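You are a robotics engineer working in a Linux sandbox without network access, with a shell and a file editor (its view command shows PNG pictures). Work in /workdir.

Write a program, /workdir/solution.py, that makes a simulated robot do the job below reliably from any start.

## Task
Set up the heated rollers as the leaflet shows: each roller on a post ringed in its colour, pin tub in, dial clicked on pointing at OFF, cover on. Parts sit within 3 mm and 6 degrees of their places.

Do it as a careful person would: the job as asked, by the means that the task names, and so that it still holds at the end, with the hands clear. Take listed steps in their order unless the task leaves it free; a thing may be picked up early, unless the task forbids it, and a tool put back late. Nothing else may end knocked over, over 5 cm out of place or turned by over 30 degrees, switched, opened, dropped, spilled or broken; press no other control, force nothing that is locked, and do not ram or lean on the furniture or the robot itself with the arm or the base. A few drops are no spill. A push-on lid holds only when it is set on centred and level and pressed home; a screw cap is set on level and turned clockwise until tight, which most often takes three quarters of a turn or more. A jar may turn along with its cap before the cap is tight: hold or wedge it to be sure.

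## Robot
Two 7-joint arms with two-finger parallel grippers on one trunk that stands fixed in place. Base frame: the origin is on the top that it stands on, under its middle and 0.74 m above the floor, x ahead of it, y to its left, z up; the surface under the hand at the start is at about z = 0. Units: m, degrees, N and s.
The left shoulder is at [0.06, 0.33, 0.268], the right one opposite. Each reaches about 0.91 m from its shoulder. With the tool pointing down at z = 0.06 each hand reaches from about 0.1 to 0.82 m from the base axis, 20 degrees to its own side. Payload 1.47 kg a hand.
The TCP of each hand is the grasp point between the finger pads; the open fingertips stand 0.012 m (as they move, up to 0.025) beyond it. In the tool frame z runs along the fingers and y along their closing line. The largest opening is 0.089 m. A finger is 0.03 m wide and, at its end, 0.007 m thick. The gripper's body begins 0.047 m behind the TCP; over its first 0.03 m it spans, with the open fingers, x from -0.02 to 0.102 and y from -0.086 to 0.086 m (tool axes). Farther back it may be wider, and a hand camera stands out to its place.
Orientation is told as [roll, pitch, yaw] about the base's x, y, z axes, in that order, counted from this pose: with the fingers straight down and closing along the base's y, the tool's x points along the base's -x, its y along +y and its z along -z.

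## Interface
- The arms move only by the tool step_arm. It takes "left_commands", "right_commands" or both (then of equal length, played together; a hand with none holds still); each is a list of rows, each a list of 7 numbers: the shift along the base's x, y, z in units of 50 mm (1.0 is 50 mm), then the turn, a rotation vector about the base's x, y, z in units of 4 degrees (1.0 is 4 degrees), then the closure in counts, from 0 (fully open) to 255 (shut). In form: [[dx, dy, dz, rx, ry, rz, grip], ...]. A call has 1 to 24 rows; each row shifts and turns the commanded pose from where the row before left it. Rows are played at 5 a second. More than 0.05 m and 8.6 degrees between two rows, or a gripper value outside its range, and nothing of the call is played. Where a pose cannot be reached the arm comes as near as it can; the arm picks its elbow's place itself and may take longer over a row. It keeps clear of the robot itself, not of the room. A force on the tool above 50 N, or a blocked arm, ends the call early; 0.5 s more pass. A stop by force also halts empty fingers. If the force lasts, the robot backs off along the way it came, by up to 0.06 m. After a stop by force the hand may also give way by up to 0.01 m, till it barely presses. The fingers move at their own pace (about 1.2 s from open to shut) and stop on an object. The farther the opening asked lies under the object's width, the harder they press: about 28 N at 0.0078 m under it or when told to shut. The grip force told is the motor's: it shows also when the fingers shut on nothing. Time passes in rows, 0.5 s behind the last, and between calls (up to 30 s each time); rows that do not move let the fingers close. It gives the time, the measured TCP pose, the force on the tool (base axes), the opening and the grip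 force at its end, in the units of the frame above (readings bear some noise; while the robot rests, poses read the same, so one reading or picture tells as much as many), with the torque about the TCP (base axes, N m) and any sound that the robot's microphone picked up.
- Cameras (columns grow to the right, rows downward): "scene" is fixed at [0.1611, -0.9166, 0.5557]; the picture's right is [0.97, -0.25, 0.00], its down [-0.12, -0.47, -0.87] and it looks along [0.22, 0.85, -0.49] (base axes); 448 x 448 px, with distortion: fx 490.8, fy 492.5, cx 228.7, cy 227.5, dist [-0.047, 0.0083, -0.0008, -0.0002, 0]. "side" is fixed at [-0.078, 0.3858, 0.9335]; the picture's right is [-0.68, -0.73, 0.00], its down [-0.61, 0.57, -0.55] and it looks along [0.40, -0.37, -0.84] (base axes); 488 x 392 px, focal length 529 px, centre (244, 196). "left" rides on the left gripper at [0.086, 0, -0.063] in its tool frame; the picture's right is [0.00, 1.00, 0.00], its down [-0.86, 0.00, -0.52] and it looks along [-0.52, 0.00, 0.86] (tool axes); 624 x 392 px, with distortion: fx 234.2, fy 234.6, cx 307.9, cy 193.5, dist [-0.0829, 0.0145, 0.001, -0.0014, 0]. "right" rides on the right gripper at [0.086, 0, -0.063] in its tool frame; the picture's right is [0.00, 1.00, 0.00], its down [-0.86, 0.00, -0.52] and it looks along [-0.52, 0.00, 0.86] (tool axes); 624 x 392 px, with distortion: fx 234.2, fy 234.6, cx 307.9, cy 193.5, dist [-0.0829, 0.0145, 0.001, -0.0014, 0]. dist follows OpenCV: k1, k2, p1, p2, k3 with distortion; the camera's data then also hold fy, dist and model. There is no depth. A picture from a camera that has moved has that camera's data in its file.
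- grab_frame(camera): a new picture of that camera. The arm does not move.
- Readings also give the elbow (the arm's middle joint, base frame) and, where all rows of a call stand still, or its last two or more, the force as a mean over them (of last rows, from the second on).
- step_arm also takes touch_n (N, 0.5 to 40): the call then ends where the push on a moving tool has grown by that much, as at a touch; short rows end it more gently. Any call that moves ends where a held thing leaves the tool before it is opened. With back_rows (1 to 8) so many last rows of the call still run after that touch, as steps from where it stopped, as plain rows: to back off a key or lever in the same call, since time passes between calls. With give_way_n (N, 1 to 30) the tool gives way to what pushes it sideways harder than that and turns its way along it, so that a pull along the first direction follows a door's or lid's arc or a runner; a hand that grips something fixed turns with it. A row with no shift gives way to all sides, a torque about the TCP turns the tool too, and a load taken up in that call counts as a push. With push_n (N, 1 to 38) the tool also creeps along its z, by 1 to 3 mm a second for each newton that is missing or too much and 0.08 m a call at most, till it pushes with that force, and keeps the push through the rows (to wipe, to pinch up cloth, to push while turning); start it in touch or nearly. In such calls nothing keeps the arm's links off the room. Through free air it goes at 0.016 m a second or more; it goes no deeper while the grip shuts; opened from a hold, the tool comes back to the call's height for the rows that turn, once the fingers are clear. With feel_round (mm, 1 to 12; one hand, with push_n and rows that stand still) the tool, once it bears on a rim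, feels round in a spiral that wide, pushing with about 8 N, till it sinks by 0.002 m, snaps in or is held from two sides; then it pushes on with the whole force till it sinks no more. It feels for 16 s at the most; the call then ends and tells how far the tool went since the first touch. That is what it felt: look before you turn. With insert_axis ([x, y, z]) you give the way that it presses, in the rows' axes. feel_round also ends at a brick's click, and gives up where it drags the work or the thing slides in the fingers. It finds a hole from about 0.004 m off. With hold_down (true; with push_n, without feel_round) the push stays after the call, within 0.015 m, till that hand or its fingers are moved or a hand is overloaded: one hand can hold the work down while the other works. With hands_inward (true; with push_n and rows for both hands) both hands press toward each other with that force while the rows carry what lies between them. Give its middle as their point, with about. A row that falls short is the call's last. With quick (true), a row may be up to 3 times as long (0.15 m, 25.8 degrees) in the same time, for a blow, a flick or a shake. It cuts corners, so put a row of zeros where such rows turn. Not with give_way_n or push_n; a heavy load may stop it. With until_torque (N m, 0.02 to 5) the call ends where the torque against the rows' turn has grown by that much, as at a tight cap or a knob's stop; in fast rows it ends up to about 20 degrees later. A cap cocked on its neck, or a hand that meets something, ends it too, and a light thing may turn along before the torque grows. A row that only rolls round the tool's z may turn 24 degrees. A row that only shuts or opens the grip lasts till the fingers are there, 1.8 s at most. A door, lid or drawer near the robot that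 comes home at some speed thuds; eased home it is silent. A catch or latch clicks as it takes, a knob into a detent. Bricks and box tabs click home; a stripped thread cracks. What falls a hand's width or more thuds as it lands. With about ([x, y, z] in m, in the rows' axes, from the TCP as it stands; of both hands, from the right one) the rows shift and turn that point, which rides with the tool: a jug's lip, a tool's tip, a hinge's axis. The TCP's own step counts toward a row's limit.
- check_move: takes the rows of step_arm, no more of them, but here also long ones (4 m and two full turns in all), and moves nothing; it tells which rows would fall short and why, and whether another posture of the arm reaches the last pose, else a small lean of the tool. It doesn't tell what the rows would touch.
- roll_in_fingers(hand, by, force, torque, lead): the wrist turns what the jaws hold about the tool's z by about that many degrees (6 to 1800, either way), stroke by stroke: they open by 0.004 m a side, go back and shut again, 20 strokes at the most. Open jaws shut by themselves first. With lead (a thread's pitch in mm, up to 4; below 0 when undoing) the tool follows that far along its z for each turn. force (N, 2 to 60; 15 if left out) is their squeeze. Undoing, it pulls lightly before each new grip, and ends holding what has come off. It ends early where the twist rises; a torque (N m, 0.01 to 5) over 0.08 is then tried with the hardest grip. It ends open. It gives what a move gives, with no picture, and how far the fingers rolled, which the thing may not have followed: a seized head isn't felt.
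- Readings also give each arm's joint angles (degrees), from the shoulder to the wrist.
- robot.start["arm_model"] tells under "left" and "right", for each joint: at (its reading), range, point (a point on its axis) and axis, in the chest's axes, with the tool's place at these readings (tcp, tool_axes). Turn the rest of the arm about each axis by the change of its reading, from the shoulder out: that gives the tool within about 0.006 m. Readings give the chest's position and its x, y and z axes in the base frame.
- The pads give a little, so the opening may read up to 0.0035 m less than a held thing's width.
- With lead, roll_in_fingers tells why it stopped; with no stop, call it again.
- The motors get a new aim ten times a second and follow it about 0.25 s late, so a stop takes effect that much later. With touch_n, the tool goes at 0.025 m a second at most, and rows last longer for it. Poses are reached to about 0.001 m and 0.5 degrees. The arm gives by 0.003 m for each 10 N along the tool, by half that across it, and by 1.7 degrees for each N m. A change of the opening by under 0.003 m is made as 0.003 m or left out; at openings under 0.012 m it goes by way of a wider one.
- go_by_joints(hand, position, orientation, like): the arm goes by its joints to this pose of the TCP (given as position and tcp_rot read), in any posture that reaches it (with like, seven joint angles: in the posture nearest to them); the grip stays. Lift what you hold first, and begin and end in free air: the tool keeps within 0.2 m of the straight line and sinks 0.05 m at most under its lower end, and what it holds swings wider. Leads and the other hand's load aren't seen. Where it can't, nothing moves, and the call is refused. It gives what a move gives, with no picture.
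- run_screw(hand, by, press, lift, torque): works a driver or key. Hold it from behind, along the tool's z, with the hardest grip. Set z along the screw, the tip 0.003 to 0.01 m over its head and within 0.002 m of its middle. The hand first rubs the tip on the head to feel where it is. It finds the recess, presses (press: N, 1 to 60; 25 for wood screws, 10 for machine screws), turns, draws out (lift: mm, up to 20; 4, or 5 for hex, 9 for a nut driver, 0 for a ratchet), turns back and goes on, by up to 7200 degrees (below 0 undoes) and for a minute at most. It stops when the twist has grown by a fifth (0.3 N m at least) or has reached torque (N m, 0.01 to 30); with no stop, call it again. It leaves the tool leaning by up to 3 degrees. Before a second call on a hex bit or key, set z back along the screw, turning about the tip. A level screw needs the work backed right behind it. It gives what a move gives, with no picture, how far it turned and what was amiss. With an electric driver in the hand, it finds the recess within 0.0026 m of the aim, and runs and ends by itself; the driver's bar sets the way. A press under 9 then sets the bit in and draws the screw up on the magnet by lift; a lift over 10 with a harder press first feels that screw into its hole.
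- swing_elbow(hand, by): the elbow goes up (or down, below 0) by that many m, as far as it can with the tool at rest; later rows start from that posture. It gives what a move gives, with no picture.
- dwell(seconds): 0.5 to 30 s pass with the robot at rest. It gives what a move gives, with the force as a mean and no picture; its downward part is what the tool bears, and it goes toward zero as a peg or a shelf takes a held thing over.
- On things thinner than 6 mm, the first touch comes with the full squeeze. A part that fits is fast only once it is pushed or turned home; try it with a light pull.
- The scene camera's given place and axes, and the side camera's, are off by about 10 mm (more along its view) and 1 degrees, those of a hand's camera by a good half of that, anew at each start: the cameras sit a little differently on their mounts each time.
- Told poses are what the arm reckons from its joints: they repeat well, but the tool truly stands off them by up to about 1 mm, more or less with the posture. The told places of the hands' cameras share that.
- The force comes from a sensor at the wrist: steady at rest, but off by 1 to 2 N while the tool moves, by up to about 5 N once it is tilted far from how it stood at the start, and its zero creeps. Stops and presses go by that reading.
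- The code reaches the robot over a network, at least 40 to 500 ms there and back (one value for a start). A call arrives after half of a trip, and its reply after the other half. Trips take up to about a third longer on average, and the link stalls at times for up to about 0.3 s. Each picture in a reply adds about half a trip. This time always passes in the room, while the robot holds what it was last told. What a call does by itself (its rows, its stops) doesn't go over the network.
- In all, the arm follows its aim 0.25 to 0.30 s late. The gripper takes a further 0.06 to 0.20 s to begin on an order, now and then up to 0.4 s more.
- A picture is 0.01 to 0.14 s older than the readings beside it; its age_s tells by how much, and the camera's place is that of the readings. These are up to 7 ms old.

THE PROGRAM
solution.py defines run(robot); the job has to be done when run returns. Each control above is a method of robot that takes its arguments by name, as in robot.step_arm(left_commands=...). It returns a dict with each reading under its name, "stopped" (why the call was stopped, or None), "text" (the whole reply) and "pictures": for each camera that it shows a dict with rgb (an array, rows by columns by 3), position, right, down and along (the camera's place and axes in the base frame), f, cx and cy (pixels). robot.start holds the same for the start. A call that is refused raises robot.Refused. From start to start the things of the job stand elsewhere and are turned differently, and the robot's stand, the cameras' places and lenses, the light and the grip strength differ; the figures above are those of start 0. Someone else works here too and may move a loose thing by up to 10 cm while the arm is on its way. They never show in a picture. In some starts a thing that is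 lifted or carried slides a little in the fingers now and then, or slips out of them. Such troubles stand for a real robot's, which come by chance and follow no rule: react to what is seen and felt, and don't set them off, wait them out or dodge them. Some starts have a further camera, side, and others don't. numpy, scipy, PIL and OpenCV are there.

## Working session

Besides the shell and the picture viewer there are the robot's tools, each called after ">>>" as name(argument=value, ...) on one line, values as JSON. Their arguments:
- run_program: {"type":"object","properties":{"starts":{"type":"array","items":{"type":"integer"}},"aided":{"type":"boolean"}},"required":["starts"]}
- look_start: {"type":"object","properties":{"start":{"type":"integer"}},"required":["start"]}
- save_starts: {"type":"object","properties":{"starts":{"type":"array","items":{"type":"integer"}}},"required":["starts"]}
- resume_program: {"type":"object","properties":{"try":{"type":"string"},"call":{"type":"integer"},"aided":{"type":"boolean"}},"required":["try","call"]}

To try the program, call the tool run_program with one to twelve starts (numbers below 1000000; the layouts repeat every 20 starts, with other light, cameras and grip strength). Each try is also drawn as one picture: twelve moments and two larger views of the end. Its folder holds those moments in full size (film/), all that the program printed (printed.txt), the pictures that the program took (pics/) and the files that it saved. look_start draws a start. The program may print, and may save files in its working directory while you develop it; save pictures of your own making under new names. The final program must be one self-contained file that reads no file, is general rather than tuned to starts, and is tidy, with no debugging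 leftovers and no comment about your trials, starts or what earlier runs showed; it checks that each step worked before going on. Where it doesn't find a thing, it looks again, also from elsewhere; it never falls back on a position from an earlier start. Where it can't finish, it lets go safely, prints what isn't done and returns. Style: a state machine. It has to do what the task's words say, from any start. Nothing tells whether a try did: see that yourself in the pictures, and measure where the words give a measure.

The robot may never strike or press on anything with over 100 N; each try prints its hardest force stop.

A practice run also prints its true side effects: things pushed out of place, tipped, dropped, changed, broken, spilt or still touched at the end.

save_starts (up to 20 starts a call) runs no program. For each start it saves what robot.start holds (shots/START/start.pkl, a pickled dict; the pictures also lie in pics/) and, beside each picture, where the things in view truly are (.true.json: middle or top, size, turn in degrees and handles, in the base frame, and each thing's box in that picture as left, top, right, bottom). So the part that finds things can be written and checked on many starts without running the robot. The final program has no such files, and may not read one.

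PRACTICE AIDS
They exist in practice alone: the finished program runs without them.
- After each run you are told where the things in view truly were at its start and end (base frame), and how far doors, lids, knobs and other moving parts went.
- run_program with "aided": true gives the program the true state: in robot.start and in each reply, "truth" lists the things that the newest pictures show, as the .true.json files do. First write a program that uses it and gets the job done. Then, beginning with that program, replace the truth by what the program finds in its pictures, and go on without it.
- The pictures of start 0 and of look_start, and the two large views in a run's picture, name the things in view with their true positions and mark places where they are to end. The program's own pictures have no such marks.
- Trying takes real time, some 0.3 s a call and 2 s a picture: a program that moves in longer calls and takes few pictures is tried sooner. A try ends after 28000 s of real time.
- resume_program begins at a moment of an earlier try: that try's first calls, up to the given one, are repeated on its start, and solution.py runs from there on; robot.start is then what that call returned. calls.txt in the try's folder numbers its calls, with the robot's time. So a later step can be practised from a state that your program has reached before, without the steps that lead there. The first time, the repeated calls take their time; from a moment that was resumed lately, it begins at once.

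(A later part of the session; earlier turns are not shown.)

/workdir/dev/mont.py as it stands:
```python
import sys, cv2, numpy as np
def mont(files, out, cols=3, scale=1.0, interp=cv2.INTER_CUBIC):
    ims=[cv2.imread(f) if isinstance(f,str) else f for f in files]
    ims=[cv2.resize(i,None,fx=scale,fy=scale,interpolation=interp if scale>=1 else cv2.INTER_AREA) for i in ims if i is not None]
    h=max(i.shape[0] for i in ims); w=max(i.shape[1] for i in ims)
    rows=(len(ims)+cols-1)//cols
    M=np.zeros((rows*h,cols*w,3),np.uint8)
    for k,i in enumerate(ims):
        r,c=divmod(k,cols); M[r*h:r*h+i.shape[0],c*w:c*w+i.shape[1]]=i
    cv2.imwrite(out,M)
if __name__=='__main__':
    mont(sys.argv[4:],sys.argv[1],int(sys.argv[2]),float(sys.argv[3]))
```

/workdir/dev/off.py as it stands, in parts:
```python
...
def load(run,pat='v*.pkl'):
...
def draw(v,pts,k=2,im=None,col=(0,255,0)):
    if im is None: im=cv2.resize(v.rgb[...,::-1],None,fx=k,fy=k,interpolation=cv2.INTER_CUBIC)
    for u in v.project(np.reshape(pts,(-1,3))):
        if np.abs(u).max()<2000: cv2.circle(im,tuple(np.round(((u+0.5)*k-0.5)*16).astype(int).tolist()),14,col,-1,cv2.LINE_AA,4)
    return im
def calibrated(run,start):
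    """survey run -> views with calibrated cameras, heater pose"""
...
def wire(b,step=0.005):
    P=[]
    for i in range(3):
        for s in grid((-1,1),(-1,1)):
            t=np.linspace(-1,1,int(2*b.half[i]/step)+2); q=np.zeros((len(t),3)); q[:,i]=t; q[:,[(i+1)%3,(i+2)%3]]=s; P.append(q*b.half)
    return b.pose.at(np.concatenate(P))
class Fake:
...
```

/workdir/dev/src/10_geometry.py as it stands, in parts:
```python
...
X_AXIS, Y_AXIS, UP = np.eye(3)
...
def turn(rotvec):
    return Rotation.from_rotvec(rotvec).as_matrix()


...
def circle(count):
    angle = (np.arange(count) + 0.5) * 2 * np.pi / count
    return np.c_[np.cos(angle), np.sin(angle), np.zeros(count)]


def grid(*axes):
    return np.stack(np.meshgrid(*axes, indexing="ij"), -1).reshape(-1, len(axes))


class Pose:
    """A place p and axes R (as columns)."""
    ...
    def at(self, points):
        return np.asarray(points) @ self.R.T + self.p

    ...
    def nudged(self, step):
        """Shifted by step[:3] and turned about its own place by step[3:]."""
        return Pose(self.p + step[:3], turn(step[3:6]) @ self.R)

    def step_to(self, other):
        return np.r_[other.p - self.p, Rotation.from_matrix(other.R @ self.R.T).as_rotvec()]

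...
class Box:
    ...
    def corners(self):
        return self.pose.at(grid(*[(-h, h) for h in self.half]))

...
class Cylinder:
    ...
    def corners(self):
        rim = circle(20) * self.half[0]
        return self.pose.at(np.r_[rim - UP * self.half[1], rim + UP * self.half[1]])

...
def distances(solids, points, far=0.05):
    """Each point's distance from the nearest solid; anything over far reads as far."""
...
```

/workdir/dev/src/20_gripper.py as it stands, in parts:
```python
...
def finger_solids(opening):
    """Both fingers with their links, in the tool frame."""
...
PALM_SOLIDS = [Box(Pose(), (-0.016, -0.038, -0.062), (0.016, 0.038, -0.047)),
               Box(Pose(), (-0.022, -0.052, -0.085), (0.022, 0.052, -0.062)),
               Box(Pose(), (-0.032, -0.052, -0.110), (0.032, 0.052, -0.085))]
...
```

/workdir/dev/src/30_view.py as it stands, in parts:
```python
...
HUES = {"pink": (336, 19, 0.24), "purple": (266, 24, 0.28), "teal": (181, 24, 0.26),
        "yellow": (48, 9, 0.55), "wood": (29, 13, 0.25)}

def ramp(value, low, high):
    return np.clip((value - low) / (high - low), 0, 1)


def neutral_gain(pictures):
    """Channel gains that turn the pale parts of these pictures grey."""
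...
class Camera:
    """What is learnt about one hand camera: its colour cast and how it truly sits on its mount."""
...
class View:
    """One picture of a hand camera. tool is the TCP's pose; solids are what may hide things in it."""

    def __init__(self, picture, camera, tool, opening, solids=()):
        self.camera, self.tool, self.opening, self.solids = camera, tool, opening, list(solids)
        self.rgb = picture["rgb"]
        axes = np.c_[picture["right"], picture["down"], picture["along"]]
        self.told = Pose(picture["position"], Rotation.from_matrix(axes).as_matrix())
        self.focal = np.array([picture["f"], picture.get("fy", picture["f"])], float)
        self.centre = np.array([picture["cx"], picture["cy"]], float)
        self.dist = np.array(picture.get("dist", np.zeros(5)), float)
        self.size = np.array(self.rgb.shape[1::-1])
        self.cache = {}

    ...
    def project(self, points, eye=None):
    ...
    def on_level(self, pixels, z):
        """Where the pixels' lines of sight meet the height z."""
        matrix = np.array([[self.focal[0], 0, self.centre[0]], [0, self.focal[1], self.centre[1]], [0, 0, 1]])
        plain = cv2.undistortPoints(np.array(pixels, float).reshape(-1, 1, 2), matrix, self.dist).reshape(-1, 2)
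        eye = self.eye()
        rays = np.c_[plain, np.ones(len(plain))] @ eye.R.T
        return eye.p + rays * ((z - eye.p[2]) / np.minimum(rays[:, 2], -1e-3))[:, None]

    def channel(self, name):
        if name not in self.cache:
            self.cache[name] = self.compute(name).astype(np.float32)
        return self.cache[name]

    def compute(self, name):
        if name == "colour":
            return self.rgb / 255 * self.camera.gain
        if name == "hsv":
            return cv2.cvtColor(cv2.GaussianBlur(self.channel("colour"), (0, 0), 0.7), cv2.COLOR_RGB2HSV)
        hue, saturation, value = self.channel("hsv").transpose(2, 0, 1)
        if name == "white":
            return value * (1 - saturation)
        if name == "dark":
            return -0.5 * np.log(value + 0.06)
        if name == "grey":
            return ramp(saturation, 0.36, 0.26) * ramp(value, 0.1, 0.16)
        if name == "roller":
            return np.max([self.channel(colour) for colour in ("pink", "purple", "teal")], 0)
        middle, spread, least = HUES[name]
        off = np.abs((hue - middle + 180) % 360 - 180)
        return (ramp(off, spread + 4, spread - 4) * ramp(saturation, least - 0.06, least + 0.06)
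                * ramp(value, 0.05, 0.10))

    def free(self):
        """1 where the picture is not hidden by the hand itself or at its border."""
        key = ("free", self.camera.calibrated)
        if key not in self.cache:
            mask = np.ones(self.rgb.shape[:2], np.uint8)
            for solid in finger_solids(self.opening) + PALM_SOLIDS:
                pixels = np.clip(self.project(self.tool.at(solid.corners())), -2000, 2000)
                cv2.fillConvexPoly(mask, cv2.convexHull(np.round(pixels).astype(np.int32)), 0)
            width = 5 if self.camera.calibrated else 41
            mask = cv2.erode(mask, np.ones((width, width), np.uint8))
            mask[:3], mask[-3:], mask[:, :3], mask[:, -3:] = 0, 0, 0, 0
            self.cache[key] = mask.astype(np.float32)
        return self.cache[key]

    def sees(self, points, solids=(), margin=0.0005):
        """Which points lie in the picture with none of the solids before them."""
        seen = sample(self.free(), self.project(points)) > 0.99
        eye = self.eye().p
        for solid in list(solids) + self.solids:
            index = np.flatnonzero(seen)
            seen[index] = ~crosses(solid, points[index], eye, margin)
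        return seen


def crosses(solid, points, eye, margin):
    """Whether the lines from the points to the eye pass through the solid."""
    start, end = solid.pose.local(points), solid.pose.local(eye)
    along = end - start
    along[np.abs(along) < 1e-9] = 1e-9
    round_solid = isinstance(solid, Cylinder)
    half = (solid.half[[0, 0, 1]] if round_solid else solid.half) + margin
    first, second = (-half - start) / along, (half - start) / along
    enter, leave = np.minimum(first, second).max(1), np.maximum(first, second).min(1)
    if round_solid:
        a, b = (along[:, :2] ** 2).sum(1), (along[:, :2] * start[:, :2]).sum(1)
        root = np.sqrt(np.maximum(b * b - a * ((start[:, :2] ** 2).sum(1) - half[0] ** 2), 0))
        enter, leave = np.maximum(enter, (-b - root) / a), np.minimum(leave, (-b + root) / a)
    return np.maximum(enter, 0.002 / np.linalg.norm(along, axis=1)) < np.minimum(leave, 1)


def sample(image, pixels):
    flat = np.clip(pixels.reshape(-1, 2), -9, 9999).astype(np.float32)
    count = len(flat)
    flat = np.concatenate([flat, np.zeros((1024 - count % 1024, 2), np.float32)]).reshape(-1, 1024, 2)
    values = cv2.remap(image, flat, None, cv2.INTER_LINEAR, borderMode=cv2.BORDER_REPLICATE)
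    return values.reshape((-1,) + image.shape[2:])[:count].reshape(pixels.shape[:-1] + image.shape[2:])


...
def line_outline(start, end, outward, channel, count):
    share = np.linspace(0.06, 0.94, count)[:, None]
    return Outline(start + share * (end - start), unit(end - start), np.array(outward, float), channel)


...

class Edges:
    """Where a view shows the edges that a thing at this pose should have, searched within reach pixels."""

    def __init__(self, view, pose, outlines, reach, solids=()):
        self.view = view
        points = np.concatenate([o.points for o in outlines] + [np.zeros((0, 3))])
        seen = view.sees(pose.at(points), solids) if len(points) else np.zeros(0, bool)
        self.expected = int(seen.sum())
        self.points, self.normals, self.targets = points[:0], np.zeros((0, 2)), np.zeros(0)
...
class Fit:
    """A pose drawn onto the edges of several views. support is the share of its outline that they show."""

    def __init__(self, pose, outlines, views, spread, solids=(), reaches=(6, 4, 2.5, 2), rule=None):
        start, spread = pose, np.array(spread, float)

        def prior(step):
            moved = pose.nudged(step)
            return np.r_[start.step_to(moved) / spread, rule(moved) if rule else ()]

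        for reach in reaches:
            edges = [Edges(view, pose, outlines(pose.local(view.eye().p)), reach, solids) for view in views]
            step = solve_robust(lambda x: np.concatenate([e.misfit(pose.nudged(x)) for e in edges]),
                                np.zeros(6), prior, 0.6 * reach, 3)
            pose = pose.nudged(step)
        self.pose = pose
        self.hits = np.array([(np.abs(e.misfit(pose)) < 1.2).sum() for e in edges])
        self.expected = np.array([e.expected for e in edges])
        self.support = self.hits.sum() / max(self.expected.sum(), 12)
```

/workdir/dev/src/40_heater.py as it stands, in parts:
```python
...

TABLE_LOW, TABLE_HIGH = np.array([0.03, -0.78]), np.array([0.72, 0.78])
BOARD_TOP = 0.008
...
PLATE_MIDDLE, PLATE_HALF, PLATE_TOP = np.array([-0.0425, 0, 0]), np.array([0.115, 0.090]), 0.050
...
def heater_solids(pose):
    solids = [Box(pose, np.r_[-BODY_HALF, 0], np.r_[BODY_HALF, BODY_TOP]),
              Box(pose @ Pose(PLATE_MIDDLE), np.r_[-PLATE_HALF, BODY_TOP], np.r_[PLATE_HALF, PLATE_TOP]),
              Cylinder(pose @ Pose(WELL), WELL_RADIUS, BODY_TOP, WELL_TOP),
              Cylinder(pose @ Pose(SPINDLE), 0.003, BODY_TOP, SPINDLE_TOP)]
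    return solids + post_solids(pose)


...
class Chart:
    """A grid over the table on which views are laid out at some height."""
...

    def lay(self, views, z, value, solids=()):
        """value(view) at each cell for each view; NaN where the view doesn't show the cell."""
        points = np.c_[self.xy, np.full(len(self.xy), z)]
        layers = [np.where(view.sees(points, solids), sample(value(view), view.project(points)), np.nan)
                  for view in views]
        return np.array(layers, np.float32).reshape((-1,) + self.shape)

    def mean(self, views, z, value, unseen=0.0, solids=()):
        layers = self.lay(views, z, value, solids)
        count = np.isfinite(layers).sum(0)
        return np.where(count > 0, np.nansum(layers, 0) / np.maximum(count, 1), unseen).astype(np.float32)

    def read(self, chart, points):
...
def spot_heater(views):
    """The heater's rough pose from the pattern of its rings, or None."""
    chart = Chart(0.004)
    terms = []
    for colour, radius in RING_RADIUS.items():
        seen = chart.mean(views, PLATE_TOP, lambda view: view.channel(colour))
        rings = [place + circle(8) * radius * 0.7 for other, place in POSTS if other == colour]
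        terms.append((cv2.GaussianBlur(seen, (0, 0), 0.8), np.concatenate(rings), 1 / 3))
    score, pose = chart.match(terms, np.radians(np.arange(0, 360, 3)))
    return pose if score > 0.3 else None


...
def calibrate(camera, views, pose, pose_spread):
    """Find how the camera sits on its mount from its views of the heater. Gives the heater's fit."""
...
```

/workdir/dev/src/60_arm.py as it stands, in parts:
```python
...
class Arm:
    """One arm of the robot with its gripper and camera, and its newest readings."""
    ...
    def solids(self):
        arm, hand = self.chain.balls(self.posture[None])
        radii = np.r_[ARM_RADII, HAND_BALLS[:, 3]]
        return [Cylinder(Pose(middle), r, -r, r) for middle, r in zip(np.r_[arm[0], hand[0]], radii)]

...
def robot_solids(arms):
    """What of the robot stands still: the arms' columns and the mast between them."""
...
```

View /workdir/view/a.png

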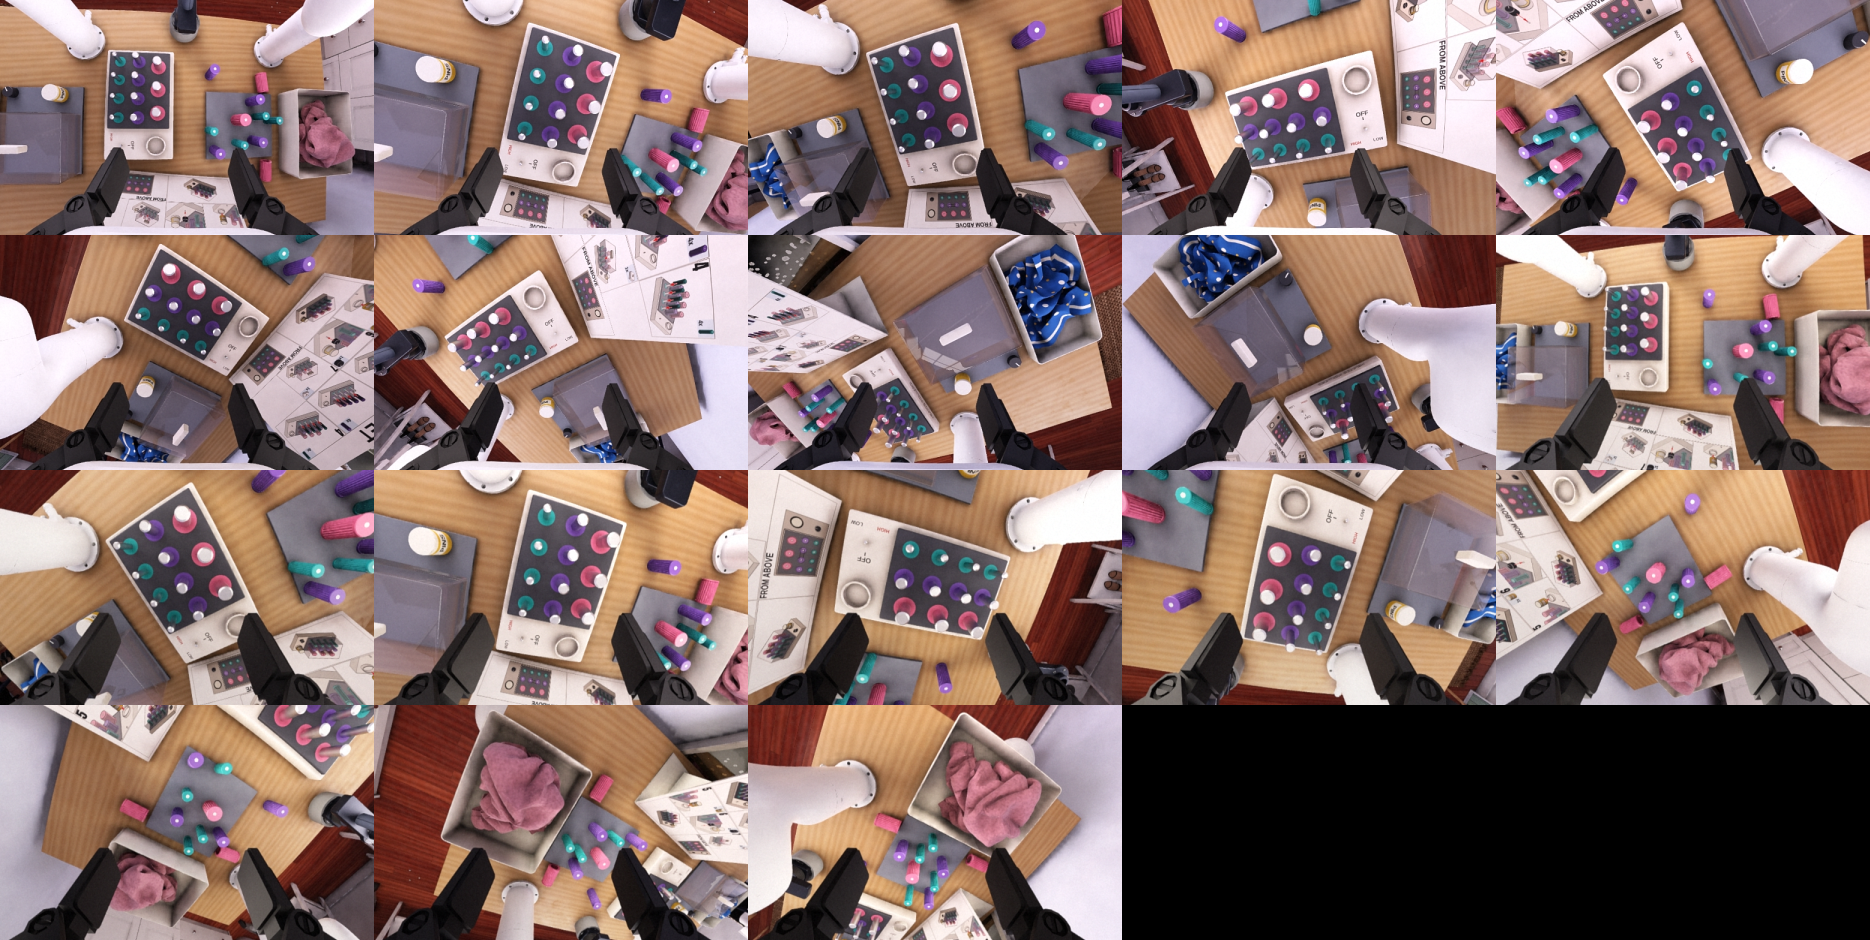

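```bash
cd /workdir/dev; python3 - <<'EOF'
s=open('src/30_view.py').read()
s=s.replace('''"yellow": (48, 9, 0.55), "wood": (29, 13, 0.25)}''','''"yellow": (48, 9, 0.55), "wood": (29, 13, 0.25), "blue": (220, 15, 0.55)}''')
s=s.replace('''    """One picture of a hand camera. tool is the TCP's pose; solids are what may hide things in it."""

    def __init__(self, picture, camera, tool, opening, solids=()):
        self.camera, self.tool, self.opening, self.solids = camera, tool, opening, list(solids)
''','''    """One picture of a hand camera. tool is the TCP's pose; links are the robot's solids that may show in it."""

    def __init__(self, picture, camera, tool, opening, links=()):
        self.camera, self.tool, self.opening, self.links = camera, tool, opening, links
''')
s=s.replace('''        if name == "roller":
            return np.max([self.channel(colour) for colour in ("pink", "purple", "teal")], 0)
''','''        if name == "roller":
            return np.max([self.channel(colour) for colour in ("pink", "purple", "teal")], 0)
        if name == "pale":
            return self.channel("grey") * ramp(value, 0.55, 0.7)
        if name == "black":
            dark = cv2.morphologyEx(self.channel("dark"), cv2.MORPH_CLOSE, np.ones((5, 5)))
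            spots = cv2.morphologyEx(dark, cv2.MORPH_TOPHAT, np.ones((51, 51)))
            return ramp(spots, 0.1, 0.2) * ramp(value, 0.5, 0.4) * ramp(saturation, 0.6, 0.5) + (
                self.channel("pale") * ramp(spots, 0.1, 0.2))
''')
a=s.index("    def free(self):"); b=s.index("def crosses(")
s=s[:a]+'''    def free(self):
        """1 where the picture is neither hidden by the robot nor at its border."""
        key = ("free", self.camera.calibrated)
        if key not in self.cache:
            rows, columns = self.size[::-1] // 8
            ground = self.on_level(grid(np.arange(rows), np.arange(columns))[:, ::-1] * 8 + 3.5, 0)
            hidden = np.zeros(len(ground), bool)
            for link in self.links:
                hidden |= crosses(link, ground, self.eye().p, 0)
            mask = cv2.resize(np.uint8(~hidden).reshape(rows, columns), tuple(self.size), 0, 0, 0, cv2.INTER_NEAREST)
            for solid in finger_solids(self.opening) + PALM_SOLIDS:
                pixels = np.clip(self.project(self.tool.at(solid.corners())), -2000, 2000)
                cv2.fillConvexPoly(mask, cv2.convexHull(np.round(pixels).astype(np.int32)), 0)
            width = 5 if self.camera.calibrated else 41
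            mask = cv2.erode(mask, np.ones((width, width), np.uint8))
            mask[:3], mask[-3:], mask[:, :3], mask[:, -3:] = 0, 0, 0, 0
            self.cache[key] = mask.astype(np.float32)
        return self.cache[key]

    def read(self, name, points):
        return sample(self.channel(name), self.project(points))

    def sees(self, points, solids=(), margin=0.0005):
        """Which points lie in the picture with none of the solids before them."""
        seen = sample(self.free(), self.project(points)) > 0.99
        eye = self.eye().p
        for solid in solids:
            index = np.flatnonzero(seen)
            if len(index):
                seen[index] = ~crosses(solid, points[index], eye, margin)
        return seen


'''+s[b:]
s=s.replace('''class Edges:''','''def rectangle_outlines(frame, half, channel):
    """The edges of a rectangle that lies in the frame's x-y plane."""
    outlines = []
    for i, sign in grid((0, 1), (-1, 1)):
        outward, along = frame.R[:, i] * sign, frame.R[:, 1 - i] * half[1 - i]
        middle = frame.p + outward * half[i]
        outlines.append(line_outline(middle - along, middle + along, outward, channel, 24))
    return outlines


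class Edges:''')
s=s.replace('''    def __init__(self, pose, outlines, views, spread, solids=(), reaches=(6, 4, 2.5, 2), rule=None):
        start, spread = pose, np.array(spread, float)

        def prior(step):
            moved = pose.nudged(step)
            return np.r_[start.step_to(moved) / spread, rule(moved) if rule else ()]
''','''    def __init__(self, pose, outlines, views, spread, solids=(), reaches=(6, 4, 2.5, 2), axes=np.eye(3), expected=None):
        """spread is how far the pose may be off the expected one, along and about the given axes."""
        start = expected or pose

        def prior(step):
            return (start.step_to(pose.nudged(step)).reshape(2, 3) @ axes).ravel() / spread
''')
open('src/30_view.py','w').write(s)
s=open('src/40_heater.py').read()
s=s.replace('''    def lay(self, views, z, value, solids=()):
        """value(view) at each cell for each view; NaN where the view doesn't show the cell."""
        points = np.c_[self.xy, np.full(len(self.xy), z)]
        layers = [np.where(view.sees(points, solids), sample(value(view), view.project(points)), np.nan)
                  for view in views]
        return np.array(layers, np.float32).reshape((-1,) + self.shape)

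    def mean(self, views, z, value, unseen=0.0, solids=()):
        layers = self.lay(views, z, value, solids)
        count = np.isfinite(layers).sum(0)
        return np.where(count > 0, np.nansum(layers, 0) / np.maximum(count, 1), unseen).astype(np.float32)
''','''    def lay(self, views, z, channel, best=False):
        """A channel's mean over the views that show each cell at height z, or its highest value."""
        points = np.c_[self.xy, np.full(len(self.xy), z)]
        seen = np.array([view.sees(points) for view in views])
        values = np.array([view.read(channel, points) for view in views]) * seen
        chart = values.max(0) if best else values.sum(0) / np.maximum(seen.sum(0), 1)
        return chart.reshape(self.shape).astype(np.float32)

    def outside(self, solids, z):
        points = np.c_[self.xy, np.full(len(self.xy), z)]
        return (distances(solids, points) > 0.004).reshape(self.shape).astype(np.float32)
''')
s=s.replace("chart.mean(views, PLATE_TOP, lambda view: view.channel(colour))","chart.lay(views, PLATE_TOP, colour)")
s=s.replace("np.array([0.03, -0.78]), np.array([0.72, 0.78])","np.array([-0.02, -0.9]), np.array([0.72, 0.9])")
open('src/40_heater.py','w').write(s)
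EOF
cat > src/45_room.py <<'EOF'
# ---------------------------------------------------------------- what else stands on the table

TABLE = Box(Pose(), (-0.5, -1.2, -0.2), (1, 1.2, 0))
BACK_WALL = Box(Pose(), (0.69, -1.2, 0), (1, 1.2, 1.2))
ANY_CLUTTER = [Box(Pose(), (0, -1, 0), (0.7, 1, 0.16)), Box(Pose(), (0.57, -0.45, 0), (0.7, 0.45, 0.27))]

# Half sizes and heights: of the bins with the colour and height of the cloth in them, and of the boards.
BINS = [((0.145, 0.115), 0.090, "pink", 0.16), ((0.150, 0.080), 0.050, "blue", 0.09)]
BOARDS = [(0.140, 0.125), (0.115, 0.125)]

# The leaflet's frame lies under the middle of its lower edge; the sheet leans back along x.
SHEET_HALF, SHEET_SLOPE = np.array([0.1485, 0.210]), np.radians(62)
SHEET = Pose(R=turn(-Y_AXIS * SHEET_SLOPE)) @ Pose((SHEET_HALF[0], 0, 0.002))
FLAT_SPREAD = np.array([0.01, 0.01, 1e-4, 1e-4, 1e-4, 0.05])


def border(half, out):
    """Points all round a rectangle, that far outside it."""
    return np.concatenate([edge.points for edge in rectangle_outlines(Pose(), np.add(half, out), None)])


def find_leaflet(views, chart, wood):
    foot = line_outline(-Y_AXIS * SHEET_HALF[1], Y_AXIS * SHEET_HALF[1], -X_AXIS, None, 40).points
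    ends = grid((0.01, 0.02, 0.03, 0.04), (-1, 1), (0,))
    behind = np.r_[foot + 0.008 * X_AXIS, foot + 0.04 * X_AXIS, ends * (1, SHEET_HALF[1] - 0.008, 0)]
    terms = [(wood, foot - 0.008 * X_AXIS, 0.3), (wood, ends * (1, SHEET_HALF[1] + 0.008, 0), 0.2), (wood, behind, -0.5),
             (chart.lay(views, 0.03, "pale"), foot + 0.03 * X_AXIS, 0.5)]
    score, pose = chart.match(terms, np.radians(np.arange(-24, 25, 1.5)))
    if score < 0.6:
        return ANY_CLUTTER[1:]
    pose = Fit(pose, lambda eye: rectangle_outlines(SHEET, SHEET_HALF, "white"), views, FLAT_SPREAD).pose
    return [Box(pose @ SHEET, np.r_[-SHEET_HALF, -0.02], np.r_[SHEET_HALF, 0]),
            Box(pose, (0.07, -SHEET_HALF[1], 0), (0.2, SHEET_HALF[1], 0.12))]


def find_bin(views, chart, wood, half, top, cloth, cloth_top):
    white = chart.lay(views, top, "white")
    inside = np.r_[border(half, -0.04), border(half, -0.06)]
    terms = [(white, border(half, -0.002), 1), (white, border(half, 0.008), -1), (wood, border(half, -0.008), -0.3),
             (wood, border(half, 0.008), 0.3), (chart.lay(views, top, cloth), inside, 0.4)]
    score, pose = chart.match(terms, np.radians(np.arange(-12, 13, 3)))
    if score < 0.3:
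        return []
    pose = Fit(pose, lambda eye: rectangle_outlines(Pose(UP * top), half, "white"), views, FLAT_SPREAD).pose
    half = np.array(half)
    return [Box(pose, np.r_[-half, 0], np.r_[half, top]), Box(pose, np.r_[0.03 - half, 0], np.r_[half - 0.03, cloth_top])]


def find_board(views, chart, wood, half, taken):
    grey = chart.lay(views, BOARD_TOP, "grey", best=True) * chart.outside(taken, 0.004) * (1 - wood)
    terms = [(grey, np.r_[border(half, -0.005), border(half, -0.03)], 0.7), (wood, border(half, 0.006), 0.3)]
    score, pose = chart.match(terms, np.radians(np.arange(-12, 13, 3)))
    return [Box(pose, np.r_[np.negative(half), 0], np.r_[half, BOARD_TOP])] if score > 0.7 else []


def find_furnishings(views, heater):
    """The solids of the leaflet and the bins, those of the boards, and places where the table is bare."""
    chart = Chart(0.004)
    wood = chart.lay(views, 0, "wood", best=True)
    tall = find_leaflet(views, chart, wood)
    for sizes in BINS:
        tall += find_bin(views, chart, wood, *sizes)
    boards = []
    for half in BOARDS:
        boards += find_board(views, chart, wood, half, tall + boards + heater_solids(heater))
    places = grid(np.arange(0.12, 0.63, 0.03), np.arange(-0.57, 0.58, 0.03), [0.0])
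    bare = chart.read(cv2.erode(cv2.medianBlur(wood, 5), np.ones((23, 23))), places) > 0.5
    on_board = distances(boards, places[:, None] + circle(8) * 0.045 + UP * 0.004).max(1) < 0
    return tall, boards, np.r_[places[bare], places[on_board] + UP * BOARD_TOP]


EOF
cat >> off.py <<'EOF'
def loadw(run,first=1,last=999,cams=None):
    V=[]; cams={} if cams is None else cams; st=int(run.split('start')[1])%20; r=Fake(st); A={s:Arm(r,s) for s in('left','right')}
    for f in sorted(glob.glob(f'/workdir/runs/{run}/w*.pkl'))[first-1:last]:
        d=pickle.load(open(f,'rb')); c=d['side']
        if c not in cams: cams[c]=Camera(neutral_gain([d['pic']]))
        A[c].posture=d['posture']
        v=View(d['pic'],cams[c],Pose(*d['tool']),d['opening'],robot_solids(A.values())+A[c].solids()[:6]); v.side=c; v.d=d; V.append(v)
    return V
def surveyed(run):
    """-> views (calibrated), heater pose"""
    if run.startswith('004'):
        V,H,c=calibrated(run,0); st=int(run.split('start')[1]); r=Fake(st); A={s:Arm(r,s) for s in('left','right')}
        for v in V:
            A[v.side].posture=np.radians(v.d['read'][v.side+'_joint angles']); v.links=robot_solids(A.values())+A[v.side].solids()[:6]; v.cache={}
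        return V,H['left']
    V=loadw(run,1,18); f=f'/workdir/dev/cal2_{run}.pkl'
    if os.path.exists(f): c=pickle.load(open(f,'rb'))
    else:
        c={}
        for side in('right','left'):
            W=[v for v in V if v.side==side][:5]
            fit=calibrate(W[0].camera,W,spot_heater(W[:1]),[0.03,0.03,0.0003,0.001,0.001,0.2])
            c[side]=(W[0].camera.correction,fit.pose.p,fit.pose.R); print(run,side,'support',fit.support)
        pickle.dump(c,open(f,'wb'))
    for v in V: v.camera.correction=c[v.side][0]; v.camera.calibrated=True
    return V,Pose(*c['left'][1:])
RUNS=['004_start0','005_start1','004_start2','005_start3','005_start4','004_start5','004_start14']
EOF
cat > t8.py <<'EOF'
from off import *
ims=[]
_m=Chart.match
def match(self,t,y):
    r=_m(self,t,y); print('%.2f'%r[0],end=' '); return r
for run in RUNS:
    V,H=surveyed(run); t=time.time(); Chart.match=match
    tall,boards,spots=find_furnishings(V,H); Chart.match=_m
    print(run,'%.1fs'%(time.time()-t),len(spots),[np.r_[b.pose.p[:2],np.degrees(np.arctan2(b.pose.R[1,0],b.pose.R[0,0]))].round(3).tolist() for b in tall[::2]+boards])
    pts=np.concatenate([wire(b,0.01) for b in tall[::2]+boards])
    for v in (V[-2],V[8]): ims.append(draw(v,spots,1,draw(v,pts,1),(255,0,0)))
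mont(ims[:2]+ims[6:10],'../view/a.png',3,1)
EOF
python3 t8.py
```

```text
0.76 0.58 0.66 0.96 0.92 004_start0 4.6s 163 [[0.585, 0.001, 1.481], [0.364, 0.523, 0.193], [0.364, -0.63, 0.132], [0.36, -0.404, 0.0], [0.34, 0.252, 0.0]]
005_start1 right support 0.9696969696969697
005_start1 left support 0.96875
0.75 0.52 0.43 0.90 0.91 005_start1 3.6s 199 [[0.593, -0.074, 0.008], [0.364, 0.523, 0.101], [0.362, -0.63, -0.055], [0.36, -0.408, 0.0], [0.34, 0.252, 0.0]]
0.73 0.51 0.69 0.98 0.90 004_start2 4.0s 157 [[0.605, -0.118, -0.279], [0.364, 0.523, 0.364], [0.363, -0.63, -0.256], [0.356, -0.396, 0.0], [0.344, 0.252, 0.0]]
005_start3 right support 0.9627930682976554
005_start3 left support 0.9512937595129376
0.78 0.51 0.42 0.91 0.96 005_start3 3.5s 161 [[0.593, -0.175, -0.121], [0.365, 0.424, 0.155], [0.364, -0.72, 0.151], [0.36, -0.504, 0.0], [0.34, 0.156, 0.0]]
005_start4 right support 0.9628865979381444
005_start4 left support 0.9592044875063743
0.75 0.54 0.45 0.92 0.96 005_start4 3.7s 138 [[0.578, -0.056, -6.372], [0.364, 0.475, -0.093], [0.363, -0.679, 0.018], [0.356, -0.452, 0.0], [0.34, 0.204, 0.0]]
0.72 0.44 0.50 0.93 0.87 004_start5 4.1s 160 [[0.593, -0.124, 0.025], [0.364, 0.47, 0.199], [0.365, -0.679, 0.166], [0.356, -0.452, 0.0], [0.34, 0.204, 0.0]]
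0.82 0.62 0.66 0.97 0.92 004_start14 3.8s 173 [[0.778, -0.437, 3.515], [0.315, 0.523, -0.094], [0.314, -0.629, 0.277], [0.308, -0.404, 0.0], [0.292, 0.252, 0.0]]
```

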